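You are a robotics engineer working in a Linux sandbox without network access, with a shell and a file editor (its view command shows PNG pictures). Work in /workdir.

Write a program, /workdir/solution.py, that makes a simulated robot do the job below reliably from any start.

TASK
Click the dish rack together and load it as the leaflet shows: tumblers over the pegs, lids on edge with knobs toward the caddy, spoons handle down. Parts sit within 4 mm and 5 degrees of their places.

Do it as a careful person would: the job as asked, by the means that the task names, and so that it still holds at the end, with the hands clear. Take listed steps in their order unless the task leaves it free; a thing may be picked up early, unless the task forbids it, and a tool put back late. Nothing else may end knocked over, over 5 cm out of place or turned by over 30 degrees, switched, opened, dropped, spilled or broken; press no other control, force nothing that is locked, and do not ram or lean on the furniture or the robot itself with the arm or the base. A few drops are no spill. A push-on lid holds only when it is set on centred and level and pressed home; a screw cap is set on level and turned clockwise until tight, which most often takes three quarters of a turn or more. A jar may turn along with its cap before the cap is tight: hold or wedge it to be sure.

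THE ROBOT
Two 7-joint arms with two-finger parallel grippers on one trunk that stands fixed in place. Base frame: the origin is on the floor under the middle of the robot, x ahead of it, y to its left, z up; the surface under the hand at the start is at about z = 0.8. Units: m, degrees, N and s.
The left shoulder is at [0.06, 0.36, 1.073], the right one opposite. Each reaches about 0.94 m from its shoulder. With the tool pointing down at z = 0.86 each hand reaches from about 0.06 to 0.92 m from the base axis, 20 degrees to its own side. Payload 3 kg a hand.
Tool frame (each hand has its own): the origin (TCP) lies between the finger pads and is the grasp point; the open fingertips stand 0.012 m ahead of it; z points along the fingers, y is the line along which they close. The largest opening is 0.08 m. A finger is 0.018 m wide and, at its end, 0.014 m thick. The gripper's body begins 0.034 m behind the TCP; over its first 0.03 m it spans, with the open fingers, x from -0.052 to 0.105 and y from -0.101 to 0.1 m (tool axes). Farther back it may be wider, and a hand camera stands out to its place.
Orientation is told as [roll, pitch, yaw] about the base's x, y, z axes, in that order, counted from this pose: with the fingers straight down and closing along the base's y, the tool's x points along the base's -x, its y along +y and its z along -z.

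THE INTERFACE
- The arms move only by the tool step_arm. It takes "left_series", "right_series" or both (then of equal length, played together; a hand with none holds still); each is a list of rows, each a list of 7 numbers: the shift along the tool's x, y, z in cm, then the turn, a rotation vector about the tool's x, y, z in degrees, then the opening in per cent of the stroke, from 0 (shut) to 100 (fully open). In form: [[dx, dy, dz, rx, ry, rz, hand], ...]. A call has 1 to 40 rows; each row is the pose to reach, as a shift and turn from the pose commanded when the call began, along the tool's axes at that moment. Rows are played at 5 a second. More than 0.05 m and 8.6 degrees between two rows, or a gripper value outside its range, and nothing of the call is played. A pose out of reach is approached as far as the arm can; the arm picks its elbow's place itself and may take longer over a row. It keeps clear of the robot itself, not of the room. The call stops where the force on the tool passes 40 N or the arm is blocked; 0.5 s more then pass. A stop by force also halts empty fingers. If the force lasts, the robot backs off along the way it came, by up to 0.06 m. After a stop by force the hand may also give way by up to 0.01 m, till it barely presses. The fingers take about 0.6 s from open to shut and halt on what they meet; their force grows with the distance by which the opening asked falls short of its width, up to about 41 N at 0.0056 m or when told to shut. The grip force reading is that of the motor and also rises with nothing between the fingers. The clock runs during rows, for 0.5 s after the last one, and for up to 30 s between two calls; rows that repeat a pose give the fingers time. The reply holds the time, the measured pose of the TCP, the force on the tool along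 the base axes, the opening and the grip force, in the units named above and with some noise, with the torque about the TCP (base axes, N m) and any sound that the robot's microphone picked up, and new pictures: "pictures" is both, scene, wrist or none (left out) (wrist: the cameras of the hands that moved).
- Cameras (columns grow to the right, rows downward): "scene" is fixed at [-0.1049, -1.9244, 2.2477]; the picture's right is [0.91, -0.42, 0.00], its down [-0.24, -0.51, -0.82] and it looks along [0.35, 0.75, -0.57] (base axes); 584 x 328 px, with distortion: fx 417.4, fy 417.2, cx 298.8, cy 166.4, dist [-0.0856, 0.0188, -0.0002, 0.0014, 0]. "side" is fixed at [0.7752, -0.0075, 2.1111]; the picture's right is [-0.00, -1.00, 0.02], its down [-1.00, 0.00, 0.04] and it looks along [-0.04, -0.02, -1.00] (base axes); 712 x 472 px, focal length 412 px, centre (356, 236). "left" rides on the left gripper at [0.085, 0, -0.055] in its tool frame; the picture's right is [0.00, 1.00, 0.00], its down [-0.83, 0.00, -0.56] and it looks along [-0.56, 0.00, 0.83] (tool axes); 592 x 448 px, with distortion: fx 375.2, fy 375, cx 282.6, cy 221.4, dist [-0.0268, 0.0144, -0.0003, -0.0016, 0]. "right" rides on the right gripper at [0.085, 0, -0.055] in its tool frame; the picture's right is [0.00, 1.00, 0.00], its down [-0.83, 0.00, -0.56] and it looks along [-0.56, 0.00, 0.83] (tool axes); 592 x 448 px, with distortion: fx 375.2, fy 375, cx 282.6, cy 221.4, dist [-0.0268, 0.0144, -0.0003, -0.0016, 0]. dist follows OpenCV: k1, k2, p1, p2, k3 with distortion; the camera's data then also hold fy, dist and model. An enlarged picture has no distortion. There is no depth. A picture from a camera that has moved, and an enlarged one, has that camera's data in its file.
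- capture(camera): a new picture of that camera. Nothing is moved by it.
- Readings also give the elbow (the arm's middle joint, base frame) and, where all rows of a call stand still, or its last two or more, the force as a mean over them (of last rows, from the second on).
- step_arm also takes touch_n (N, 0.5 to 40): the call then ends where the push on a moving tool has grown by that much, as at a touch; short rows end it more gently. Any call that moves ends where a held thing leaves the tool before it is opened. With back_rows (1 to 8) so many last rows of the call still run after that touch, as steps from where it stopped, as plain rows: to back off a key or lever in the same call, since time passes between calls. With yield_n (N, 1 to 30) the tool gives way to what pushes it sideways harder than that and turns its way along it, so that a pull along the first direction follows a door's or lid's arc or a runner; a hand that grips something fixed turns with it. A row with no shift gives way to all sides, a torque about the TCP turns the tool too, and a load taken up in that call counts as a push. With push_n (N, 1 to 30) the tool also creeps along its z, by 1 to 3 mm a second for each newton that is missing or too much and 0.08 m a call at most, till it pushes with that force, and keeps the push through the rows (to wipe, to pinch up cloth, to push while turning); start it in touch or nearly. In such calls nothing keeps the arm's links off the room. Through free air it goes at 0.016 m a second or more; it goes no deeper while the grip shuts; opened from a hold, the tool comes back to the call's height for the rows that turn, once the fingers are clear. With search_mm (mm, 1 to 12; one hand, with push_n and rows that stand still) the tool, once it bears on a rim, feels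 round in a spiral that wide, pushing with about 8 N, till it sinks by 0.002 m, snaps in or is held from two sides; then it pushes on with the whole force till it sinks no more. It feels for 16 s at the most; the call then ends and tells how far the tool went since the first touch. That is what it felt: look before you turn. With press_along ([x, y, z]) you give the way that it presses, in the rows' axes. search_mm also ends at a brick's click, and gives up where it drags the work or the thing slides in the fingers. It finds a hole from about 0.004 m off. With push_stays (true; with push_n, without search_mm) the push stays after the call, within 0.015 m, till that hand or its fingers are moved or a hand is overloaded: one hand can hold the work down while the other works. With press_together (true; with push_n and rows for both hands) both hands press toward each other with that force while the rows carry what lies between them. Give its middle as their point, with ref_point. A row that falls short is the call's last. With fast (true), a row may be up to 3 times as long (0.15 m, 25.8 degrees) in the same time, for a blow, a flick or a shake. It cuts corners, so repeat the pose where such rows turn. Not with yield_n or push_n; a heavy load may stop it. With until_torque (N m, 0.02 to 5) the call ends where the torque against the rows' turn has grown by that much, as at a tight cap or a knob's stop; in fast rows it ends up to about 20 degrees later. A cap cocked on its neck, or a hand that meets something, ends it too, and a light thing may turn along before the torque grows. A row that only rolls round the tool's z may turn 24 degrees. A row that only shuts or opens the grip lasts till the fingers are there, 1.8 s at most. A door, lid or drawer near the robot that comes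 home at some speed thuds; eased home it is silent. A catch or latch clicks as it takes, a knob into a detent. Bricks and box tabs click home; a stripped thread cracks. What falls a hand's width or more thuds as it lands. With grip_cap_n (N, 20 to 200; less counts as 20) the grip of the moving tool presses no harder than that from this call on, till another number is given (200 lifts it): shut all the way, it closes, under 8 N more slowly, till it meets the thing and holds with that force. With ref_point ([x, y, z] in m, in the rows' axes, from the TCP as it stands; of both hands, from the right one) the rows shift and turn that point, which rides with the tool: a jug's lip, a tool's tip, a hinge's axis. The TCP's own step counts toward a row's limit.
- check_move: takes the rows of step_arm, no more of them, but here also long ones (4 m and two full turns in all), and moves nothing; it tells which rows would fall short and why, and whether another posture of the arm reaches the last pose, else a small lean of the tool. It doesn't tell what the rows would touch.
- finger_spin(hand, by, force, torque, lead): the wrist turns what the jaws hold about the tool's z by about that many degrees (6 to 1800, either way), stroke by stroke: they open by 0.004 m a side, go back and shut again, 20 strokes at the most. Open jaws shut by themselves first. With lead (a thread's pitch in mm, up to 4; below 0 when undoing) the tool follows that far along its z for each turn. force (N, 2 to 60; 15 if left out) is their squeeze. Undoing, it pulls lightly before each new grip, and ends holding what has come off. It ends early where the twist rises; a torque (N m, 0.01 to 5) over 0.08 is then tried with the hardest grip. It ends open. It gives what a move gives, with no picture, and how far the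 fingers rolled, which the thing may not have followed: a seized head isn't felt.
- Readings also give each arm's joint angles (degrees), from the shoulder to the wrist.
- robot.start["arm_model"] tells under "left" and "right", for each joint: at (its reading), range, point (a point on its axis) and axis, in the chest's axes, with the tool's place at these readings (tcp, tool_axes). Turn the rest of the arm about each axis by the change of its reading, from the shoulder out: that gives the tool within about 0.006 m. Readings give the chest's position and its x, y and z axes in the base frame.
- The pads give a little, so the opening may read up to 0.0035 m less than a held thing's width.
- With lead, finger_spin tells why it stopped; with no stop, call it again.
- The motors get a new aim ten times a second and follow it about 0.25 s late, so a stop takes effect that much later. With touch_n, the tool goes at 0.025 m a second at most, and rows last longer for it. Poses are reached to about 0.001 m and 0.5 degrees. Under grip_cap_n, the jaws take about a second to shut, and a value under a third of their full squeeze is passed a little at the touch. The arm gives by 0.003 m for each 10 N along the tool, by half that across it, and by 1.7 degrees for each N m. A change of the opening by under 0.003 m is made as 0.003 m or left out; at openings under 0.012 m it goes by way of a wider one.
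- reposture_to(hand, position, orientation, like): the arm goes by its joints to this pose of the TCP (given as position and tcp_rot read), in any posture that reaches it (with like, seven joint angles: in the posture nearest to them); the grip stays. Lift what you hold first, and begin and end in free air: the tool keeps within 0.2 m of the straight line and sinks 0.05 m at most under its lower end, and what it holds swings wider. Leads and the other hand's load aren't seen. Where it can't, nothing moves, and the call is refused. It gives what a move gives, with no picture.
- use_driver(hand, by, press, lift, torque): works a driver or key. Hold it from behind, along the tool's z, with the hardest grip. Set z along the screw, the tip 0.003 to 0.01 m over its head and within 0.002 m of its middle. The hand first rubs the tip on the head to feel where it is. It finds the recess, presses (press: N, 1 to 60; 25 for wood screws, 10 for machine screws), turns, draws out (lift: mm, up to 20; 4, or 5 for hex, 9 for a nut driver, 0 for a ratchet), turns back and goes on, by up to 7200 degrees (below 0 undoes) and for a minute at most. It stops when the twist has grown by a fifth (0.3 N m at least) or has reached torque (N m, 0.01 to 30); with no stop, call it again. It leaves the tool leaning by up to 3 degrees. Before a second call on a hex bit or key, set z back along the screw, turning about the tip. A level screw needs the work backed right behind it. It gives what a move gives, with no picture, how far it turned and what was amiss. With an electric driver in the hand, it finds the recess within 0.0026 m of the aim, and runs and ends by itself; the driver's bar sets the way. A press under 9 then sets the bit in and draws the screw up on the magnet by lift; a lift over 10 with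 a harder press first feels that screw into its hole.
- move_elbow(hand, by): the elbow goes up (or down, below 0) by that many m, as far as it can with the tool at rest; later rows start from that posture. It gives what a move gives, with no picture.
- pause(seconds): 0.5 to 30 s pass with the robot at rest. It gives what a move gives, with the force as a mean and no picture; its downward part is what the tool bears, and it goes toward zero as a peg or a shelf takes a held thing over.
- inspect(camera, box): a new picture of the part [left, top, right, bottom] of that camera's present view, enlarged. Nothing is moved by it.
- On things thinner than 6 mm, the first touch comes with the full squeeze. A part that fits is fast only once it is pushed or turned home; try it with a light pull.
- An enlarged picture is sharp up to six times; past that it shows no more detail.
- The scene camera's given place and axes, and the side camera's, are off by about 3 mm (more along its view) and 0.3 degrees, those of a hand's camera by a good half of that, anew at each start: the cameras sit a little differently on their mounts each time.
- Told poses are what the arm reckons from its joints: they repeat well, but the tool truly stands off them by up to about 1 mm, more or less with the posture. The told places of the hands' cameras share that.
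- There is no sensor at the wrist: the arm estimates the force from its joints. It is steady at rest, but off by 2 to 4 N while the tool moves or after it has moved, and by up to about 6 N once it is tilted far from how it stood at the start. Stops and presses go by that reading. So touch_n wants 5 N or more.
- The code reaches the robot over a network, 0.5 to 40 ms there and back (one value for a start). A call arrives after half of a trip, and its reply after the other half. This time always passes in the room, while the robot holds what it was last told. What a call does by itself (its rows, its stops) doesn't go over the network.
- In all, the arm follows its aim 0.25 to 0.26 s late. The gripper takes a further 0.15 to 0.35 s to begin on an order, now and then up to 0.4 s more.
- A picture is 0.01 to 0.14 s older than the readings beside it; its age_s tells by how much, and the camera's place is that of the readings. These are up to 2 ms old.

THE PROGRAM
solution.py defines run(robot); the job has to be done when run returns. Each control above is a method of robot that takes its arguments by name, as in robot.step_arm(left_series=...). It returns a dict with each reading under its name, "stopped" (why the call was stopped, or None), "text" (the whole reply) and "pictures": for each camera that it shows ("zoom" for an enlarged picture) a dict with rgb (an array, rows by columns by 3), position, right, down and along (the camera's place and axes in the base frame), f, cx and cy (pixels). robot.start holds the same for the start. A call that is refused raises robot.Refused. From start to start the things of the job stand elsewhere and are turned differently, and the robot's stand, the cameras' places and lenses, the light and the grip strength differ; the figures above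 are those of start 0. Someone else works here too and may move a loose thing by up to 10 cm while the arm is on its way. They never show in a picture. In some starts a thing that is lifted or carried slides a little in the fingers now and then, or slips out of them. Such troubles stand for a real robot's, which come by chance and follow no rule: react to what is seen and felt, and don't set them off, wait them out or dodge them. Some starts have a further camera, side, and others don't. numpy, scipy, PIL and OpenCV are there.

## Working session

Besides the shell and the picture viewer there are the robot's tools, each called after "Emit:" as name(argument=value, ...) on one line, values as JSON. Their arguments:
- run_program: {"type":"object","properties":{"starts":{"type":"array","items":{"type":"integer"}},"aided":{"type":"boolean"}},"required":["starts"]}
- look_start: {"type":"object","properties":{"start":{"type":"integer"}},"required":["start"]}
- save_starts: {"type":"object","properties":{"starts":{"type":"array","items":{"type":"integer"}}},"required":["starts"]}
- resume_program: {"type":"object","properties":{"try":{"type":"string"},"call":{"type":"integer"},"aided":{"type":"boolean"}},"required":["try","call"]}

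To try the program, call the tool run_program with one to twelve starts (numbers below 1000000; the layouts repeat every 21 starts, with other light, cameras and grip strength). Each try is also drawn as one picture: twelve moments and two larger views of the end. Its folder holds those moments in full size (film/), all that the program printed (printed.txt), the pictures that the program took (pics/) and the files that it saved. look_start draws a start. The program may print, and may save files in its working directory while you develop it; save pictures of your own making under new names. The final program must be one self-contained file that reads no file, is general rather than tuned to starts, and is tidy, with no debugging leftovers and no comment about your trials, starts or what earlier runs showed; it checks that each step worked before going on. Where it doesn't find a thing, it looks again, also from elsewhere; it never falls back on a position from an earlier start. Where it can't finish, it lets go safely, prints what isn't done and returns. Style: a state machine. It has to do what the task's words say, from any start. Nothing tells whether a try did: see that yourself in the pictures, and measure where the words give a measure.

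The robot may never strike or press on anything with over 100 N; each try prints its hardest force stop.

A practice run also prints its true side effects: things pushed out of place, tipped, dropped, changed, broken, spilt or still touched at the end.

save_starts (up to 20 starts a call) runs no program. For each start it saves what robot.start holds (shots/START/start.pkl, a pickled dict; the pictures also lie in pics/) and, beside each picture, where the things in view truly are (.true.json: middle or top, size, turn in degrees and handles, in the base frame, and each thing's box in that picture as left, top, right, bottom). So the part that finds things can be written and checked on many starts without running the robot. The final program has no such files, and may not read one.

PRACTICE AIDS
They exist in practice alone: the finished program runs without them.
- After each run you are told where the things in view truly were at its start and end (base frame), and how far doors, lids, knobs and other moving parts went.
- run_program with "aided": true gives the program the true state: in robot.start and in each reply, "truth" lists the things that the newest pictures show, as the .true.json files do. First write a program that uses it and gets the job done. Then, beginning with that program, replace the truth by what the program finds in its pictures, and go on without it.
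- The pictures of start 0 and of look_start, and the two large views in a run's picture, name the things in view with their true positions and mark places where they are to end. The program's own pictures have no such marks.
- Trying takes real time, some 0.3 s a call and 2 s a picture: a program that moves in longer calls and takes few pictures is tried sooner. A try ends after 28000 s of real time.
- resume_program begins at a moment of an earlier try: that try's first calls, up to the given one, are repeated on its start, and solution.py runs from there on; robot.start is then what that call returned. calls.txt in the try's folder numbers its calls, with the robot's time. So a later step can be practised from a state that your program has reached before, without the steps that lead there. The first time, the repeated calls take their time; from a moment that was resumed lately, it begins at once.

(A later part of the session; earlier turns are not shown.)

```bash
cd /workdir && wc -l src/*.py && cat src/00_head.py src/10_shapes.py src/15_parts.py
```

```text
  110 src/00_head.py
   66 src/10_shapes.py
  299 src/15_parts.py
  489 src/20_vision.py
   99 src/30_kin.py
  307 src/40_arm.py
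  494 src/50_job.py
 1864 total
"""Click the dish rack together and load it in the order of its leaflet.

A state machine (class Job) runs the steps. Things are found in the pictures of the two hand
cameras by matching outlines of known parts; grips and paths are chosen against a model of the arms
and of what stands on the table. Units: m, degrees, N. Poses are 4 x 4 matrices in the base frame.
"""
import functools
import itertools
import math
from dataclasses import dataclass, replace

import cv2
import numpy as np
from numpy.linalg import inv, norm
from scipy.linalg import eigvalsh
from scipy.ndimage import map_coordinates
from scipy.sparse.csgraph import dijkstra
from scipy.spatial import ConvexHull
from scipy.spatial.distance import cdist
from scipy.spatial.transform import Rotation

TABLE, TABLE_FRONT, TABLE_LEFT = 0.8, 0.42, 0.5
LEFT_WALL, BACK_WALL = 0.64, 1.17
FINGERTIP = 0.012


class Trouble(Exception):
    """A step can't go on as planned."""


# ---------------------------------------------------------------- geometry

def pose(x=0.0, y=0.0, z=0.0, rx=0.0, ry=0.0, rz=0.0):
    """A shift and turns about the fixed x, y and z axes, in that order."""
    T = np.eye(4)
    T[:3, :3] = Rotation.from_euler("xyz", [rx, ry, rz], degrees=True).as_matrix()
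    T[:3, 3] = x, y, z
    return T


def twist(step):
    """The pose of a six-vector, or of each of a stack: a shift and a rotation vector in radians."""
    T = np.tile(np.eye(4), (*step.shape[:-1], 1, 1))
    T[..., :3, :3] = Rotation.from_rotvec(step[..., 3:]).as_matrix()
    T[..., :3, 3] = step[..., :3]
    return T


def untwist(T):
    return np.r_[T[:3, 3], Rotation.from_matrix(T[:3, :3]).as_rotvec()]


def carry(T, points):
    """Points moved by a pose, or by each of a stack of poses."""
    shift = T[:3, 3] if T.ndim == 2 else T[..., None, :3, 3]
    return np.asarray(points, float) @ T[..., :3, :3].swapaxes(-1, -2) + shift


def shifted(T, offset):
    out = T.copy()
    out[..., :3, 3] += offset
    return out


def raised(T, height):
    return shifted(T, (0.0, 0.0, height))


def blend(A, B, share):
    return A @ twist(untwist(inv(A) @ B) * share)


def apart(A, B):
    """Distance and angle between two poses."""
    step = untwist(inv(A) @ B)
    return float(norm(step[:3])), math.degrees(norm(step[3:]))


def unit(v):
    v = np.asarray(v, float)
    return v / (norm(v, axis=-1, keepdims=True) + 1e-12)


def angle(a, b):
    return math.degrees(math.acos(np.clip(unit(a) @ unit(b), -1.0, 1.0)))


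def wrap(degrees, period=360.0):
    return (degrees + period / 2) % period - period / 2


def heading(T):
    return math.degrees(math.atan2(T[1, 0], T[0, 0]))


def roll_pitch_yaw(T):
    """A tool pose's orientation as the robot counts it."""
    R = T @ pose(ry=180)
    yaw = heading(R)
    R = pose(rz=-yaw) @ R
    return [math.degrees(math.atan2(-R[1, 2], R[1, 1])), math.degrees(math.atan2(-R[2, 0], R[0, 0])), yaw]


def lean(T):
    return angle(T[:3, 2], (0, 0, 1))


def tool(point, azimuth=0.0, tilt=0.0, flipped=False):
    """The TCP at a point, fingers down but swung by tilt toward the azimuth; the camera trails unless flipped."""
    return pose(*point, ry=-tilt, rz=azimuth) @ pose(ry=180, rz=180 if flipped else 0)


# ---------------------------------------------------------------- shapes: unions of convex pieces

def block(x, y, z, bevel=0.0):
    """Corners of a box from its ranges in mm; a single number stands for the range from minus to plus it."""
    spans = np.array([(-s, s) if np.isscalar(s) else s for s in (x, y, z)], float)
    cuts = [np.eye(3)[k] == 0 for k in range(3)] if bevel else [np.zeros(3)]
    return np.vstack([list(itertools.product(*(spans + np.outer(cut, (bevel, -bevel))))) for cut in cuts]) / 1000


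def lathe(profile, x=0.0, y=0.0, sides=32):
    """A convex turned piece from (radius, height) pairs in mm."""
    a = np.arange(sides) * 2 * math.pi / sides
    return np.vstack([np.c_[x + r * np.cos(a), y + r * np.sin(a), np.full(sides, z)] for r, z in profile]) / 1000


def slabs(profile, half):
    """An upright plate from (half width, height) pairs in mm, as a stack of convex slabs."""
    return [np.array([(s * w, t * half, z) for w, z in pair for s in (-1, 1) for t in (-1, 1)]) / 1000
            for pair in zip(profile, profile[1:]) if pair[1][1] > pair[0][1]]


def wire(path, radius):
    """A round wire along a path in mm, as a chain of rods."""
    path = np.array(path, float)
    a = np.arange(12)[:, None] * math.pi / 6
    along = unit(np.gradient(path, axis=0))
    u = unit(np.cross(along, (0, 1, 0)))
    rings = [p + radius * (np.cos(a) * s + np.sin(a) * np.cross(t, s)) for p, t, s in zip(path, along, u)]
    return [np.vstack(pair) / 1000 for pair in zip(rings, rings[1:])]


class Solid:
    """A body to keep clear of; skin holds points all over its surface."""

    def __init__(self, pieces, grain=0.012):
        self.pieces = pieces
        hulls = [ConvexHull(piece) for piece in pieces]
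        planes = [np.unique(hull.equations.round(4), axis=0) for hull in hulls]
        self.starts = np.cumsum([0] + [len(p) for p in planes[:-1]])
        self.planes = np.vstack(planes).T.astype(np.float32)
        self.corners = np.vstack(pieces)
        self.low, self.high = self.corners.min(0), self.corners.max(0)
        self.middle = (self.low + self.high) / 2
        shares = np.array([(a, b, 24 - a - b) for a in range(25) for b in range(25 - a)]) / 24
        skin = np.vstack([(shares @ hull.points[hull.simplices]).reshape(-1, 3) for hull in hulls])
        skin = skin[np.argsort(-norm(skin - self.middle, axis=1))]
        self.skin = skin[np.unique(np.floor(skin / grain), axis=0, return_index=True)[1]]

    def distance(self, points, within):
        """A lower bound of the points' distances, tight where it is less than within."""
        out = np.maximum(self.low - points, points - self.high).max(-1)
        near = out < within
        sides = points[near].astype(np.float32) @ self.planes[:3] + self.planes[3]
        out[near] = np.maximum.reduceat(sides, self.starts, axis=1).min(1)
        return out

    def hides(self, eye, points):
        """Which points lie behind the body, seen from the eye."""
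        here = eye.astype(np.float32) @ self.planes[:3] + self.planes[3]
        rise = points.astype(np.float32) @ self.planes[:3] + self.planes[3] - here + 1e-9
        crossing = -here / rise
        enter = np.maximum.reduceat(np.where(rise < 0, crossing, 0), self.starts, axis=1)
        leave = np.minimum.reduceat(np.where(rise > 0, crossing, 1), self.starts, axis=1)
        return (np.maximum(enter, 0) < np.minimum(leave, 0.995)).any(1)


# ---------------------------------------------------------------- the parts

@dataclass(frozen=True)
class Stuff:
    """A material: its ranges of the three tones, and the mix of red, green and blue that falls across its edge."""
    ranges: tuple
    edge: tuple = None

    def likeness(self, tones):
        low, high = np.array(self.ranges, np.float32).T
        return np.clip(0.5 + np.minimum(tones - low, high - tones) / (0.35, 0.14, 0.14), 0, 1).min(-1)


PALE = Stuff(((-0.2, 9), (0.18, 0.75), (-9, 0.3)), (0, 0, 1))
BLACK = Stuff(((-9, -0.65), (0.1, 0.8), (-9, 0.3)), (-0.33, -0.33, -0.33))
STEEL = Stuff(((-0.55, 9), (0.15, 0.75), (-9, 0.3)))
RED = Stuff(((-9, 9), (-9, 0), (0.55, 9)), (1, -1, 0))
BLUE = Stuff(((-9, 9), (0.75, 9), (-9, 0)), (-1, 0, 1))
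MIRROR = Stuff(())


@dataclass
class Grip:
    """A tool pose in the thing's frame, the width it closes on, the opening to come with, and a handicap.

    An edge that lies too low to be taken squarely is taken by one of the grip's scoops: the jaws shut on it aslant,
    and as the hand goes on by the scoop's heave, the thing swings up about its far side into the square grip.
    """
    T: np.ndarray
    width: float
    opening: float
    cost: float = 0.0
    scoops: list = ()
    heave: tuple = (0.0, 0.0, 0.0)


@dataclass(eq=False)
class Rest:
    """A way to lie on the table: the pose over a point of it, the turns to look for, and other marks if it has."""
    T: np.ndarray
    yaws: tuple
    marks: list = ()


@dataclass(eq=False)
class Kind:
    """A type of thing.

    Marks are its visible pieces by stuff, and the screen is what of itself may hide them. It is first looked for in
    its rests and, once dropped, by how it looks in its fall. Its grips bring it to its seat; spare grips only bring it
    to one of its stands on the table. Turned about its z by any of twins it is the same. Proof is the share of its
    contour that the pictures must bear out. It sinks into its seat by depth; the empty hand waits hover away from it.
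    """
    name: str
    solid: Solid
    marks: list = ()
    rests: list = ()
    grips: list = ()
    twins: tuple = (0, 180)
    proof: float = 0.5
    depth: float = 0.0
    hover: float = 0.1
    screen: Solid = None
    fall: Rest = None
    spares: list = ()
    stands: list = ()

    @property
    def lift(self):
        return max(self.depth + 0.035, 0.05)

    def distinct(self, poses):
        """The poses but those in which it lies much as in an earlier one."""
        kept, corners = [], self.solid.skin[::5]
        for T in poses:
            if not kept or norm(carry(self.alike(kept), corners) - carry(T, corners), axis=2).max(1).min() > 0.02:
                kept.append(T)
        return kept

    def alike(self, places):
        """The poses, for each of these, in which it fills the same room."""
        return (np.array(places)[:, None] @ np.array([pose(rz=turn) for turn in self.twins])).reshape(-1, 4, 4)


@dataclass(eq=False)
class Thing:
    kind: Kind
    T: np.ndarray

    @property
    def middle(self):
        return carry(self.T, self.kind.solid.middle)

    @property
    def foot(self):
        return np.r_[self.middle[:2], carry(self.T, self.kind.solid.corners)[:, 2].min()]

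    @property
    def fallen(self):
        """Whether it lies otherwise than in one of its rests on the table."""
        upright = any(angle(self.T[2, :3], rest.T[2, :3]) < 8 for rest in self.kind.rests)
        return not upright or self.foot[2] > TABLE + 0.011

    @property
    def screens(self):
        return [Thing(Kind("screen", self.kind.screen), self.T)] if self.kind.screen else []

    def hides(self, eye, points):
        T = inv(self.T)
        return self.kind.solid.hides(carry(T, eye), carry(T, points))

    def doubles(self, other):
        """Whether it would stand inside the other, or fill much the same room as another of its kind."""
        solid, T = other.kind.solid, inv(other.T) @ self.T
        if other.kind is not self.kind:
            return solid.distance(carry(T, [self.kind.solid.middle]), 0.01)[0] < -0.004
        boxed = np.abs(carry(T, solid.skin) - solid.middle) < (solid.high - solid.low) / 2 + 0.004
        return boxed.all(1).mean() > 0.2


def pinches(point, azimuth, tilts, width, opening, cost=0.0, rise=0.0):
    """Grips at a point in mm that close across the azimuth and lean along it, with the camera on either side."""
    return [Grip(raised(tool(np.array(point) / 1000, azimuth, tilt, flipped), rise * abs(math.sin(math.radians(tilt)))),
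                 width / 1000, opening / 1000, cost + (tilt / 50) ** 2) for tilt in tilts for flipped in (False, True)]


def edge_grips(pieces, edges, across, thickness, bite, skews=(-55, -42, -25, 25, 42, 55)):
    """Grips over a thin edge, for pairs of a point on it and the way in; the fingers reach past it by bite (mm)."""
    grips, width = [], thickness / 1000
    for (point, inward), side in itertools.product(edges, (-1, 1)):
        T = pose(*np.divide(point, 1000))
        T[:3, 2], T[:3, 0] = unit(inward), unit(np.cross(across, inward)) * side
        T[:3, 1] = np.cross(T[:3, 2], T[:3, 0])
        square, corners = T @ pose(z=bite / 1000 - FINGERTIP), carry(inv(T), np.vstack(pieces))
        grips.append(Grip(square, width, width + 0.016, 2, []))
        for skew in skews:
            low, turn = np.sign(skew) * side, pose(rx=-skew * side)
            gape = bite / 1000 * math.tan(math.radians(abs(skew))) + width / math.cos(math.radians(skew))
            catch = T @ pose(y=low * width / 2) @ turn @ pose(0, -low * gape / 2, bite / 1000 - FINGERTIP)
            pivot = T @ pose(*corners[np.argmax(low * corners @ turn[1, :3])])
            swung = pivot @ turn @ inv(pivot) @ square
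            grips[-1].scoops.append(Grip(catch, gape, gape + 0.009, 2 + (skew / 35) ** 2, (), (swung - catch)[:3, 3]))
    return grips


def tray(x, y, floor, top, side, end):
    """A floor and four walls, of which side and end are the thicknesses."""
    walls = [(sorted((s * x, s * (x - side))), y) for s in (-1, 1)] + [(x, sorted((s * y, s * (y - end)))) for s in (-1, 1)]
    return [block(x, y, floor)] + [block(*wall, (floor[0], top), min(side, end) / 4) for wall in walls]


def rounded(x, y, radius, profile):
    """A box with rounded corners from (inset, height) pairs in mm."""
    return np.vstack([lathe([(radius - inset, z) for inset, z in profile], sx * (x - radius), sy * (y - radius), 16)
                      for sx in (-1, 1) for sy in (-1, 1)])


def lid(name, radius):
    def shape(sides):
        dome = [(radius - 2, 0), (radius, 2), (radius, 3.8), (0.85 * radius, 6), (0.7 * radius, 8),
                (0.4 * radius, 11.6), (10, 13.5)]
        return [lathe(profile, sides=sides) for profile in (dome, [(10.7, 13.5), (8.6, 17.4)], [(8.6, 17.4), (8.6, 22)],
                                                            [(8.6, 21), (13.1, 24.7), (13.1, 36.2), (10, 38)])]

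    grips = [Grip(tool((-0.004, 0, 0.029), 0, tilt), 0.026, 0.046, ((tilt - 34) / 10) ** 2) for tilt in (26, 30, 33, 35)]
    return Kind(name, Solid(shape(16)), [(shape(48), STEEL), (shape(32)[1:], BLACK)], [Rest(pose(), (0,))], grips, ROUND,
                proof=0.65, depth=0.036, screen=Solid([lathe([(radius - 4, 1), (radius - 4, 2.5)])], 1))


ROUND = tuple(range(0, 360, 15))
HALF_TURN, FULL_TURN = tuple(range(0, 180, 3)), tuple(range(0, 360, 4))
PEGS = [(x, y) for x in (48, -48) for y in (100, 0, -100)]
PEG = [(19.2, 14), (12.3, 53.6), (8.3, 58.8)]
PANEL_EDGE = [(80, -18), (80, 0), (100, 0), (100, 12), (96, 18), (88, 31), (85, 39), (84, 46), (84, 64), (85, 71),
              (88, 79), (96, 92), (100, 98), (100, 110), (60, 110), (60, 121), (57, 124)]
PANEL_HOLDS = [((x, 0, z), (dx, 0, dz)) for x, z, dx, dz in (
    (0, 124, 0, -1), (45, 124, 0, -1), (45, 124, -1, -2), (45, 124, 1, -2), (0, -18, 0, 1), (60, -18, 0, 1),
    (60, -18, -1, 2), (60, -18, 1, 2), (84, 55, -1, 0), (85, 60, -2, -1), (85, 50, -2, 1), (96, 108, -1, -1),
    (98, 102, -2, -1), (88, 110, -1, -3), (96, 2, -1, 1), (98, 8, -2, 1))]
LID_SLOTS = (146, 76, 6, -64)
HOOP = [(24, 19), (27.5, 60.5), (29.5, 64.4), (33.3, 67.1), (43.5, 67.1), (47.4, 64.2), (48.9, 60.6), (54.1, 19)]
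HOOPS = [rod for y in LID_SLOTS for side in (-1, 1) for foot, flare in ((8.2, 0), (-6, -7.5))
         for rod in wire([(side * x, y + foot + flare * (z - 19) / 48, z) for x, z in HOOP], 2.4)]
CUP = [(28.8, 0), (22, 78), (20, 80)]
BOWL = carry(pose(0, 0.002, 0.1355, rx=90), lathe([(22.5, -0.5), (22.5, 1), (12, 5)]) * (15.5 / 22.5, 1, 1))
WEDGE = np.array([(x, y, z) for x, z in ((-8, 0), (117, 310), (217, 0)) for y in (-500, 8)]) / 1000
SWINGS = (-30, -15, 0, 15, 30)

BASE = Kind("base", Solid(tray(110, 180, (0, 14), 30, 5, 21) + [lathe(PEG, x, y, 8) for x, y in PEGS], 0.025),
            [([lathe(PEG, x, y, 16) for x, y in PEGS], PALE),
             ([rounded(110, 180, 12, [(2, 7.5), (0, 9.5), (0, 28.3), (2, 30.3)])], BLACK)],
            [Rest(pose(), HALF_TURN)], pinches((107.5, 0, 28), 90, SWINGS, 5, 24, rise=0.009), proof=0.65)
PANEL = Kind("panel", Solid(slabs(PANEL_EDGE, 5), 0.02), [(slabs(PANEL_EDGE, 4.5), PALE)],
             [Rest(pose(z=0.024), HALF_TURN)], pinches((0, 0, 114), 0, SWINGS, 10, 34),
             depth=0.018, fall=Rest(pose(0, 0.053, 0.005, rx=90), ()),
             spares=edge_grips(slabs(PANEL_EDGE, 5), PANEL_HOLDS, (0, 1, 0), 10, 16),
             stands=[Rest(pose(z=0.018), HALF_TURN), Rest(pose(-0.053, 0, 0.1, ry=90), FULL_TURN)])
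HOLDER = Kind("panel holder", Solid([block(90, 55, (0, 21))]))
BASKET = Kind("basket", Solid(tray(110, 180, (0, 19), 75, 7, 6) + [block(105, (-135, -131), (19, 69))]
                              + [block(sorted((s * 22, s * 56)), (y - 16, y + 11), (19, 70))
                                 for s in (-1, 1) for y in LID_SLOTS], 0.025),
              [(HOOPS, PALE), ([rounded(109.7, 179.7, 10, [(2, z), (0, z + 2), (0, z + 6), (2, z + 8)]) for z in (14, 67)]
                               + [rounded(108, 178, 10, [(0, 16), (0, 70)]), block(67, (162, 177), (0, 14)),
                                  block(67, (-177, -162), (0, 14))], BLACK)],
              [Rest(pose(), HALF_TURN), Rest(pose(rz=180), HALF_TURN)],
              [grip for x in (-107, 107) for y in (0, -35, 35)
               for grip in pinches((x, y, 60), 90, SWINGS, 5, 30, cost=abs(y) / 10, rise=0.008)]
              + pinches((0, 177, 60), 0, SWINGS, 5, 30, cost=2, rise=0.008), (0,),
              proof=0.72, depth=0.016, screen=Solid(tray(103, 173, (0, 1), 72, 1, 1)[1:], 1))
TUMBLER = Kind("tumbler", Solid([lathe(CUP, sides=16)]),
               [([lathe(CUP)], MIRROR), ([lathe([(22.2, 76.5), (22.1, 77.7), (19.5, 80)])], STEEL)],
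               [Rest(pose(), (0,))],
               pinches((0, 0, 67), 0, (0, 12, 24, 36), 46, 74) + pinches((0, 0, 64), 0, (50, 64), 47, 74, cost=2),
               ROUND, depth=0.045, screen=Solid([lathe([(27, 1), (20.5, 76)], sides=12)], 1),
               fall=Rest(pose(-0.04, 0, 0.0287, ry=95), (), [([lathe(CUP)], STEEL)]))
LARGE_LID, SMALL_LID = lid("large lid", 75), lid("small lid", 60)
CADDY = Kind("caddy", Solid([block(102.5, sorted((s * 13, s * 18.5)), (0, 85)) for s in (-1, 1)]
                            + [block((max(x - 7, -102.5), min(x + 7, 102.5)), 13, (0, 85))
                               for x in range(-100, 101, 40)], 0.015),
             [([block(102.5, 18.5, (0, 85))], PALE)], [Rest(pose(), HALF_TURN)],
             pinches((20, 0, 82), 90, (-12, 0, 12), 14, 22) + pinches((60, 0, 82), 90, (-12, 0, 12), 14, 22, cost=0.3)
             + pinches((0, 0, 74), 0, SWINGS, 37, 62) + pinches((-60, 0, 76), 0, (30, 45), 37, 56, cost=3),
             proof=0.8, depth=0.056, fall=Rest(pose(0, 0.042, 0.0185, rx=90), ()))
SPOON = Kind("spoon", Solid([block(6.5, 5, (0, 92)), block(3, 2, (92, 113)), block(15.5, 4, (113, 158), 3)], 0.01),
             [([block(6.4, 4.7, (0, 92), 1.9)], RED), ([BOWL], STEEL)], [Rest(pose(0, 0.079, 0.005, rx=90), FULL_TURN)],
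             [Grip(pose(0, y, z, rx=90 - tilt) @ pose(rz=turn), 0.012, 0.03, (0.088 - z) * 20) for turn in (-90, 90)
              for y, z, tilt in ((0.009, 0.088, 0), (0.009, 0.05, 0), (0.012, 0.05, 30), (0.012, 0.025, 30), (0.012, 0.07, -30))],
             (0,), depth=0.08, hover=0.055)
MAT = Kind("mat", Solid([block(260, 190, (0, 4))], 0.05))
STAND = Kind("leaflet on its stand", Solid([WEDGE], 0.05), [([WEDGE], STEEL)])
UNSEEN = Kind("unseen things", Solid([block((380, 1200), (-900, 640), (0, 160)),
                                      block((950, 1200), (-900, -100), (0, 320))], 0.3))


@dataclass(eq=False)
class Seat:
    """A place in the leaflet: a pose on the thing in another seat.

    Counted from it, entries are the poses that the hand may aim for and leans those that a thing may settle in.
    Play is how far off it may end.
    """
    name: str
    kind: Kind
    carrier: "Seat" = None
    offset: np.ndarray = None
    entries: list = ()
    play: tuple = (0.0035, 4.0)
    leans: tuple = (pose(),)
    thing: Thing = None
    attempts: int = 0

    @property
    def T(self):
        return self.carrier.thing.T @ self.offset

    def miss(self, thing):
        """How far the thing's middle is from its place, and by how much it is turned."""
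        turn = angle(thing.T[:3, 2], self.T[:3, 2]) if self.kind.twins is ROUND else apart(thing.T, self.T)[1]
        return norm(thing.middle - carry(self.T, self.kind.solid.middle)), turn

    def handicap(self, T):
        """A thing that may go in under any turn is best set as the leaflet draws it."""
        return apart(T, self.T)[1] / 8 if len(self.entries) > 1 else 0.0

    def takes(self, thing):
        return (np.array(self.miss(thing)) < self.play).all()


def lid_seat(number, basket):
    """A lid stands on two rails. It is set down with its foot well forward, so that it settles nearly upright."""
    kind, height = (LARGE_LID, 0.0985) if number < 3 else (SMALL_LID, 0.0813)
    foot = height - 0.031
    entry = pose(0, -foot - 0.001, 0.0013, rx=-1.5) @ pose(y=foot)
    leans = [pose(0, -foot, ahead, rx=turn) @ pose(y=foot) for ahead, turn in ((0, 3), (-0.005, 10), (0.001, -7))]
    return Seat(f"lid {number}", kind, basket, pose(0, LID_SLOTS[number - 1] / 1000, height, rx=90), [entry],
                (0.014, 14.0), leans)


def spoon_seat(number, caddy):
    leans = [pose(rx=rx, ry=ry) for rx, ry in ((0, 0), (6, 0), (-6, 0), (0, 5), (0, -5), (7, 6), (7, -6), (-7, 6), (-7, -6))]
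    entries = [pose(z=z, rz=turn) for z, turn in ((0.006, 0), (0.006, -10), (0.006, -20), (0.018, -21), (0.018, -34))]
    return Seat(f"spoon {number}", SPOON, caddy, pose(0.12 - 0.04 * number, 0, 0.005, rz=180), entries, (0.018, 45.0),
                leans)


def leaflet():
    """The seats in the order in which they are filled. The caddy's bay is at the basket's -y end."""
    home = [pose(z=-0.003)]
    base = Seat("base", BASE)
    basket = Seat("basket", BASKET, base, pose(z=0.142), home)
    caddy = Seat("caddy", CADDY, basket, pose(0, -0.155, 0.019), home)
    return [base,
            *(Seat(f"end panel {n}", PANEL, base, pose(0, y, 0.032), home) for n, y in enumerate((0.1695, -0.1695), 1)),
            *(Seat(f"tumbler {n}", TUMBLER, base, pose(x / 1000, y / 1000, 0.014), home)
              for n, (x, y) in enumerate(PEGS, 1)),
            basket, *(lid_seat(n, basket) for n in range(1, 5)),
            caddy, *(spoon_seat(n, caddy) for n in range(1, 6))]
```

```bash
cd /workdir && cat src/30_kin.py src/40_arm.py
```

```text
# ---------------------------------------------------------------- arm model

def balls(radius, xs, ys, zs):
    return np.array([(x, y, z, radius) for x in xs for y in ys for z in zs], float) / 1000


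FINGER = np.vstack([balls(5, (-4, 4), (5, 9), (7, -1, -9)), balls(10, (0,), (12,), (-18,)),
                    balls(12, (0,), (14,), (-28,))])
PALM = np.vstack([balls(21, (0,), range(-80, 81, 20), (-55, -84)), balls(8, (-12, 12), range(-92, 93, 23), (-42,)),
                  balls(13, (-40,), (-6, 6), (-55, -68)), balls(21, (93,), (0,), (-64,)),
                  balls(15, (70,), (0,), (-78,)), balls(15, (46,), (0,), (-88,)),
                  balls(46, (0,), (0,), (-130, -165, -210, -250)), balls(28, (0,), (62,), (-130,)),
                  balls(28, (-15,), (-65,), (-125,))])
CAMERA = pose(0.085, 0, -0.055, ry=-34.2) @ pose(rz=90)
HAND = np.vstack([FINGER, FINGER * (1, -1, 1, 1), PALM])
SPREAD = np.outer(np.repeat([0.5, -0.5, 0], [len(FINGER), len(FINGER), len(PALM)]), (0, 1, 0))


def hand_balls(T, opening):
    """Centres and radii of balls that fill the gripper, its camera and the wrist."""
    return carry(T, HAND[:, :3] + SPREAD * np.asarray(opening)[..., None, None]), HAND[:, 3]


class Chain:
    """Kinematics of one arm, for many postures at once."""

    def __init__(self, model, chest):
        self.at = np.array(model["at"], float)
        self.low, self.high = np.array(model["range"], float).T
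        self.points = carry(chest, model["point"])
        self.axes = unit(np.array(model["axis"]) @ chest[:3, :3].T)
        self.tcp = np.eye(4)
        self.tcp[:3, :3] = Rotation.from_matrix(np.array(model["tool_axes"]).T).as_matrix()
        self.tcp[:3, 3] = model["tcp"]
        self.tcp = chest @ self.tcp
        self.cross = np.array([np.cross(np.eye(3), axis) for axis in self.axes])
        self.shoulder = self.points[0]

    def forward(self, q):
        """Tool poses, and the point and axis of every joint."""
        turn = np.radians(np.atleast_2d(q) - self.at)
        R, p = np.tile(np.eye(3), (len(turn), 1, 1)), np.zeros((len(turn), 3))
        points, axes = np.empty((len(turn), 7, 3)), np.empty((len(turn), 7, 3))
        for j, K in enumerate(self.cross):
            points[:, j], axes[:, j] = R @ self.points[j] + p, R @ self.axes[j]
            a = turn[:, j, None, None]
            R = R @ (np.eye(3) + np.sin(a) * K + (1 - np.cos(a)) * (K @ K))
            p = points[:, j] - R @ self.points[j]
        T = np.tile(np.eye(4), (len(turn), 1, 1))
        T[:, :3, :3], T[:, :3, 3] = R @ self.tcp[:3, :3], R @ self.tcp[:3, 3] + p
        return T, points, axes

    def link_balls(self, q):
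        _, p, a = self.forward(q)
        forearm = a[:, 4] * ((p[:, 3] - p[:, 4]) * a[:, 4]).sum(1, keepdims=True)
        centres = [p[:, 1] + share * (p[:, 2] - p[:, 1]) for share in (0.3, 0.65, 1.0)]
        for side in (-0.055, 0.055):
            centres += [p[:, 3] + side * a[:, 3]] + [p[:, 4] + side * a[:, 5] + share * forearm for share in (0, 0.18)]
        centres += [p[:, 4] + share * forearm for share in (0, 0.36, 0.54, 0.72, 0.9)]
        return np.stack(centres, 1), np.full(len(centres), 0.072)

    def linearise(self, targets, q):
        T, points, axes = self.forward(q)
        turn = Rotation.from_matrix(targets[:, :3, :3] @ T[:, :3, :3].swapaxes(1, 2)).as_rotvec()
        error = np.c_[targets[:, :3, 3] - T[:, :3, 3], 0.25 * turn]
        return error, np.concatenate([np.cross(axes, T[:, None, :3, 3] - points), 0.25 * axes], 2)

    def awkward(self, q):
        """The cost of nearing joint limits or a dropped elbow, and its slope."""
        over, under = np.exp((q - self.high) / 14), np.exp((self.low - q) / 14)
        weight = np.array([0, 0, 0.6, 0, 0.15, 0, 0]) / 90 ** 2
        return (3 * (over + under) + weight * q * q).sum(1), 3 * (over - under) / 14 + 2 * weight * q

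    def solve(self, targets, q, steps=5, relax=0):
        """Postures for the tool poses, going on from q, and their costs (infinite where they fail)."""
        for step in range(steps + relax):
            error, J = self.linearise(targets, q)
            error *= 0.1 / np.maximum(norm(error, axis=1, keepdims=True), 0.1)
            drift = np.clip(-15 * self.awkward(q)[1], -0.15, 0.15) * (step < relax)
            error -= (drift[:, None] @ J)[:, 0]
            damping = (3e-3 if step < relax / 2 else 2e-5) * np.eye(6)
            move = (J @ np.linalg.solve(J.swapaxes(1, 2) @ J + damping, error[..., None]))[..., 0] + drift
            q = np.clip(q + np.degrees(np.clip(move, -0.5, 0.5)), self.low + 4, self.high - 4)
        error, J = self.linearise(targets, q)
        agility = np.sqrt(np.abs(np.linalg.eigvalsh(J.swapaxes(1, 2) @ J)[:, 0]))
        cost = self.awkward(q)[0] + (0.03 / (agility + 1e-6)) ** 2
        return q, np.where((norm(error, axis=1) < 5e-4) & (agility > 0.02), cost, np.inf)

    def postures(self, targets):
        """Several solutions for each tool pose, as arrays over poses and seeds."""
        seeds = np.array([(0, 20, elbow, 100, -elbow, 70, roll) for elbow in (-35, 35) for roll in (-150, -45, 60)],
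                         float)
        q = np.tile(seeds, (len(targets), 1, 1))
        wrist = targets[:, :3, 3] - 0.2 * targets[:, :3, 2] - self.shoulder
        q[..., 0] = self.axes[0, 2] * np.degrees(np.arctan2(wrist[:, 1:2], wrist[:, :1])) - 0.8 * seeds[:, 2]
        q, cost = self.solve(np.repeat(targets, len(seeds), 0), q.reshape(-1, 7), relax=24)
        return q.reshape(len(targets), -1, 7), cost.reshape(len(targets), -1)


# ---------------------------------------------------------------- planning and moving

class Cell:
    """The robot, its latest readings and what is known to stand on the table."""

    def __init__(self, robot):
        self.robot = robot
        self.reading = robot.start
        self.things = []
        self.arms = [Arm(self, side) for side in ("left", "right")]

    def call(self, control, **arguments):
        """Use a control of the robot and keep track of the load."""
        self.reading = getattr(self.robot, control)(**arguments)
        for arm in self.arms:
            if arm.load:
                arm.load.T = arm.T @ arm.held
                if arm.width < arm.grip.width / 2 - 0.001 or "left the tool" in (self.reading.get("stopped") or ""):
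                    name, arm.load = arm.load.kind.name, None
                    raise Trouble(f"the {name} has left the hand")
        return self.reading

    def gaps(self, centres, radii, skip=(), floor=True):
        """The smallest gap to the room and its things, for each set of balls."""
        gap = np.minimum(LEFT_WALL - centres[..., 1], BACK_WALL - centres[..., 0])
        if floor:
            gap = np.minimum(gap, centres[..., 2] - TABLE)
        within = np.max(radii) + 0.04
        low, high = centres.reshape(-1, 3).min(0, initial=9) - within, centres.reshape(-1, 3).max(0, initial=-9) + within
        for thing in self.things:
            corners = carry(thing.T, thing.kind.solid.corners)
            if thing not in skip and (corners.max(0) > low).all() and (corners.min(0) < high).all():
                gap = np.minimum(gap, thing.kind.solid.distance(carry(inv(thing.T), centres), within))
        return np.minimum((gap - radii).min(-1), 0.04)

    def touching(self, thing):
        skin = carry(thing.T, thing.kind.solid.skin)
        return [other for other in self.things if other.kind.solid.distance(carry(inv(other.T), skin), 0.01).min() < 0.004]

    def room(self, thing, places):
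        """How far the thing would stay from all else and from the table's edge, standing at each place."""
        skin = carry(places, thing.kind.solid.skin)
        edge = np.minimum(skin[..., 0] - TABLE_FRONT, TABLE_LEFT - skin[..., 1]).min(-1)
        return np.minimum(self.gaps(skin, 0.0, [thing], floor=False), edge)


@dataclass
class Visit:
    """How the hand comes to a thing or leaves it.

    It holds the grip or scoop that is used, the heave, the straight way of the empty hand from there to its hover,
    and the hover postures without and with load.
    """
    grip: Grip
    heave: np.ndarray
    way: np.ndarray
    q_empty: np.ndarray
    q_loaded: np.ndarray


class Arm:
    def __init__(self, cell, side):
        start = cell.robot.start
        chest = pose(*start["chest position"])
        chest[:3, :3] = np.array(start["chest axes"]).T
        self.cell, self.side = cell, side
        self.chain = Chain(start["arm_model"][side], chest)
        self.home = np.array([-24 if side == "left" else -40, -45, 0, 135, 0, 80, 0], float)
        self.opening = 0.08
        self.load = self.held = self.grip = None
        self.mount, self.table_tone = np.eye(4), np.zeros(3, np.float32)

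    def read(self, name):
        return np.array(self.cell.reading[f"{self.side}_{name}"], float)

    @property
    def T(self):
        return pose(*self.read("position"), *self.read("tcp_rot")) @ pose(ry=180)

    @property
    def q(self):
        return self.read("joint angles")

    @property
    def width(self):
        return float(self.read("grip_width"))

    @property
    def other(self):
        return next(arm for arm in self.cell.arms if arm is not self)

    def body(self, q):
        """Balls that fill the arm in these postures."""
        hand, links = hand_balls(self.chain.forward(q)[0], self.width), self.chain.link_balls(q)
        return np.concatenate([hand[0], links[0]], 1), np.r_[hand[1], links[1]]

    def gaps(self, q):
        """How far the arm and its load stay from everything, the other arm included, in each posture."""
        centres, radii = self.body(q)
        if self.load:
            skin = carry(self.chain.forward(q)[0] @ self.held, self.load.kind.solid.skin)
            centres, radii = np.concatenate([centres, skin], 1), np.r_[radii, np.zeros(skin.shape[1])]
        theirs, sizes = (part[..., 2 * len(FINGER)::2, :] if part.ndim == 3 else part[2 * len(FINGER)::2]
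                         for part in self.other.body(self.other.q))
        between = cdist(centres.reshape(-1, 3), theirs[0]) - sizes
        between = (between.min(1).reshape(len(centres), -1) - radii).min(1) - 0.02
        return np.minimum(self.cell.gaps(centres, radii, skip=[self.load]), between)

    # -- choosing grips

    def visits(self, thing, grips, places):
        """Costs and visits for every grip at every place of the thing, which may rub on what it touches there."""
        cell, solid, lift = self.cell, thing.kind.solid, thing.kind.lift
        touching = cell.touching(Thing(thing.kind, places[0]))
        costs, found = np.full((len(grips), len(places)), np.inf), np.full((len(grips), len(places)), None)
        owners, catches = zip(*((g, catch) for g, grip in enumerate(grips) for catch in (grip, *grip.scoops)))
        c, p = np.indices((len(catches), len(places))).reshape(2, -1)
        contact = places[p] @ np.array([catch.T for catch in catches])[c]
        opening = np.array([catch.opening for catch in catches])[c]
        heave = np.einsum("nij,nj->ni", places[p, :3, :3], np.array([catch.heave for catch in catches])[c])
        wrist = contact[:, :3, 3] - 0.21 * contact[:, :3, 2]
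        live = np.flatnonzero((norm(wrist - self.chain.shoulder, axis=1) < 0.82) & (contact[:, 2, 2] < 0.1)
                              & (heave[:, 2] >= 0.4 * norm(heave, axis=1)))

        def hand_gap(way):
            gap = np.full(len(live), np.inf)
            for share in (0, 0.15, 0.35, 0.65, 1):
                k = np.flatnonzero(gap > 0.001)
                centres, radii = hand_balls(shifted(contact[live[k]], share * way[k]), opening[live[k]])
                own = solid.distance(carry(inv(places[p[live[k]]]), centres), 0.06) - radii
                gap[k] = np.minimum(gap[k], np.where(own.min(1) > 0, cell.gaps(centres, radii, [thing]), -1))
            return gap

        ways = thing.kind.hover * np.stack([np.tile((0, 0, 1), (len(live), 1)), -contact[live, :3, 2]])
        gaps = np.stack([hand_gap(way) for way in ways])
        pick = (gaps[1] > gaps[0] + 0.001).astype(int), np.arange(len(live))
        clear = gaps[pick] > 0.001
        if not clear.any():
            return costs, found
        way, gap = ways[pick][clear], gaps[pick][clear]
        c, p, contact, heave = (array[live[clear]] for array in (c, p, contact, heave))
        squares = [grips[owners[n]] for n in c]
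        q, cost = self.chain.postures(contact)
        links = cell.gaps(*self.chain.link_balls(q.reshape(-1, 7)), [thing]).reshape(cost.shape)
        cost = cost + np.where(links > 0.005, np.exp(-links / 0.015), np.inf)
        q, cost, ends = q[np.arange(len(q)), cost.argmin(1)], cost.min(1), []
        for offset in (way, heave + (0, 0, lift)):
            end = q
            for share in (0.5, 1):
                end, extra = self.chain.solve(shifted(contact, share * offset), end)
                cost = cost + 0.15 * extra
            ends.append(end)
        for share in (0.2, 0.6, 1):
            hand = raised(shifted(contact, heave), share * lift)
            gap = np.minimum(gap, cell.gaps(*hand_balls(hand, [grip.width for grip in squares]), [thing]))
            skin = carry(hand @ inv([grip.T for grip in squares]), solid.skin)
            cost[cell.gaps(skin, 0.0, [thing, *touching], floor=False) < 0.001] = np.inf
        cost += np.where(gap > 0.001, 3 * np.exp(-gap / 0.005), np.inf) + [catches[n].cost / 2 for n in c]
        for k in np.argsort(-cost):
            costs[owners[c[k]], p[k]] = cost[k]
            found[owners[c[k]], p[k]] = Visit(catches[c[k]], heave[k], way[k], ends[0][k], ends[1][k])
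        return costs, found

    def fits(self, T):
        """Whether the hand has room at a nearby pose, and reaches it."""
        room = self.cell.gaps(*hand_balls(T[None], self.width), [self.load])[0]
        return room > -0.002 and np.isfinite(self.chain.solve(T[None], self.q[None], steps=10)[1][0])

    # -- moving

    def passable(self, a, b, margin):
        """Whether the joints can go straight from one posture to another; a coarse test comes first."""
        for count in (5, int(np.abs(b - a).max() / 2.5) + 4):
            q = np.linspace(a, b, count)
            tcp = self.chain.forward(q)[0][:, :3, 3]
            straight = np.linspace(tcp[0], tcp[-1], count)
            if norm(tcp - straight, axis=1).max() > 0.16 or tcp[:, 2].min() < straight[:, 2].min() - 0.04:
                return False
            gaps, away = self.gaps(q), norm(np.stack([q - a, q - b]), axis=2)
            if (gaps < np.minimum(margin, (gaps[[0, -1], None] - 0.002 + 0.0005 * away).min(0))).any():
                return False
        return True

    def waypoints(self, goal, seed):
        """Free postures for a way to the goal: shifted and turned by shares at several heights, and some at random."""
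        shares = [(k / 4, k / 4) for k in range(5)] + [(0.5, 0), (1, 0), (1, 0.33), (1, 0.67), (0, 1)]
        shift, turn, height = np.array([(*pair, z) for z in np.arange(0, 0.27, 0.044) for pair in shares]).T[..., None]
        q = self.q + turn * (goal - self.q)
        T = self.chain.forward(q)[0]
        up = np.einsum("nij,nj->ni", T[:, :3, :3], unit((1 - turn) * T[0, 2, :3] + turn * T[4, 2, :3]))
        T[:, :3, :3] = Rotation.from_rotvec(np.cross(up, (0, 0, 1))).as_matrix() @ T[:, :3, :3]
        pivots = carry(T, [carry(self.held, self.load.kind.solid.middle) if self.load else np.zeros(3)])[:, 0]
        T = shifted(T, (1 - shift) * pivots[0] + shift * pivots[4] + height * (0, 0, 1) - pivots)
        q = self.chain.solve(T, q, steps=12)[0]
        rng = np.random.default_rng(seed)
        scattered = rng.normal(rng.dirichlet(np.ones(3), 40) @ np.array([q[40], q[44], self.home]), 12)
        q = np.clip([*np.delete(q, (0, 4), 0), *scattered], self.chain.low + 4, self.chain.high - 4)
        return q[self.gaps(q) > 0.012]

    def route(self, goal, barred):
        """Postures to pass on the way to the goal, by a lazy search; a load is kept low and over the table."""
        if not barred and not self.load and self.passable(self.q, goal, 0.025):
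            return [goal]
        nodes = np.array([self.q, goal, *self.waypoints(goal, len(barred))])
        tcp = self.chain.forward(nodes)[0][:, :3, 3]
        risk = ((tcp[:, 2] - TABLE + 3 * np.maximum(0.5 - tcp[:, 0], 0)) / 0.12) ** 2 * bool(self.load)
        for margin in (0.012 if self.load else 0.025, 0.006):
            length = (cdist(nodes, nodes) + 20) * (1 + risk + risk[:, None])
            for a, b in barred:
                length[np.ix_(norm(nodes - a, axis=1) < 3, norm(nodes - b, axis=1) < 3)] = 0
            checked = set()
            for _ in range(600):
                before = dijkstra(length, indices=0, return_predecessors=True)[1]
                path = [1]
                while path[0] > 0:
                    path.insert(0, before[path[0]])
                if path[0] < 0:
                    break
                legs = [leg for leg in zip(path, path[1:]) if leg not in checked]
                blocked = next((leg for leg in legs if not self.passable(*nodes[list(leg)], margin)), None)
                if blocked is None:
                    return list(nodes[path[1:]])
                checked.update(legs[:legs.index(blocked)])
                length[blocked] = 0
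        raise Trouble(f"the {self.side} arm finds no free way")

    def travel(self, goal):
        """Go to a posture through free air."""
        if self.gaps(goal)[0] < 0:
            raise Trouble(f"there is no room for the {self.side} arm")
        barred = []
        while np.abs(self.q - goal).max() > 0.5:
            if len(barred) > 5:
                raise Trouble(f"the {self.side} arm refuses every way")
            for q in self.route(goal, barred):
                T = self.chain.forward(q)[0][0]
                try:
                    reply = self.cell.call("reposture_to", hand=self.side, position=T[:3, 3].tolist(),
                                           orientation=roll_pitch_yaw(T), like=q.tolist())
                except self.cell.robot.Refused:
                    barred.append((self.q, q))
                    break
                if reply["stopped"]:
                    raise Trouble(f"the {self.side} arm was stopped: {reply['stopped']}")
            else:
                return

    def step(self, step, pace=0.04, hold=0, **options):
        """Move by a six-vector in the tool's axes from the commanded pose."""
        count = math.ceil(max(norm(step[:3]) / pace, norm(step[3:]) / (3 * pace), 1e-3))
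        count = min(count, 40 - hold)
        rows = [[*(100 * step[:3] * share), *np.degrees(step[3:] * share), 1250 * self.opening]
                for share in np.minimum(np.arange(1, count + hold + 1) / count, 1)]
        options.setdefault("pictures", "none")
        return self.cell.call("step_arm", **{f"{self.side}_series": np.array(rows).tolist()}, **options)

    def line(self, target, **options):
        return self.step(untwist(inv(self.T) @ target), **options)

    def nudge(self, offset, **options):
        return self.step(np.r_[np.asarray(offset) @ self.T[:3, :3], 0, 0, 0], **options)

    def back_out(self, distance):
        """If the hand is close to something, draw it up or, where that is freer and it is empty, back."""
        if self.gaps(self.q)[0] < 0.015:
            ways = distance * np.array([(0, 0, 1)] + ([] if self.load else [-self.T[:3, 2]]))
            room = [self.cell.gaps(*hand_balls(shifted(np.array([self.T] * 4), np.outer((0.1, 0.3, 0.6, 1), way)),
                                               self.width)).min() for way in ways]
            self.nudge(ways[np.argmax(room)], pace=0.02)

    def set_jaws(self, opening, **options):
        self.opening = opening
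        return self.step(np.zeros(6), **options)

    # -- looking

    def look(self):
        picture = self.cell.robot.capture(camera=self.side)["pictures"][self.side]
        own, theirs = hand_balls(self.T, self.width), self.other.body(self.other.q)
        fingers = 2 * len(FINGER)
        return View(picture, self, (np.vstack([own[0][:fingers], theirs[0][0]]), np.r_[own[1][:fingers], theirs[1]]))

    def sight(self, eyes, points):
        """For each eye, the share of the points that are hidden neither by this arm nor by a thing."""
        centres, radii = self.body(self.q)
        shares = []
        for eye in eyes:
            rays, balls = points - eye, centres[0] - eye
            nearest = np.clip(rays @ balls.T / (rays * rays).sum(1, keepdims=True), 0, 1)[..., None] * rays[:, None]
            seen = (norm(nearest - balls, axis=2) > radii).all(1)
            for thing in self.cell.things:
                seen[seen] = ~thing.hides(eye, points[seen])
            shares.append(seen.mean())
        return np.array(shares)

    def viewpoint(self, target, stances):
        """The best posture to look at a point from; stances are (distance, azimuth, elevation, roll, handicap)."""
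        cameras = np.array([pose(*target, ry=90 + elevation, rz=azimuth) @ pose(z=-distance, rz=90 + roll)
                            for distance, azimuth, elevation, roll, _ in stances])
        q, cost = self.chain.postures(cameras @ inv(CAMERA))
        cost = (cost + np.array(stances)[:, 4:] + np.abs(q - self.q).max(-1) / 400).ravel()
        for k in np.argsort(cost)[:np.isfinite(cost).sum()]:
            if self.gaps(q.reshape(-1, 7)[k])[0] > 0.02:
                return q.reshape(-1, 7)[k]
        return None
```

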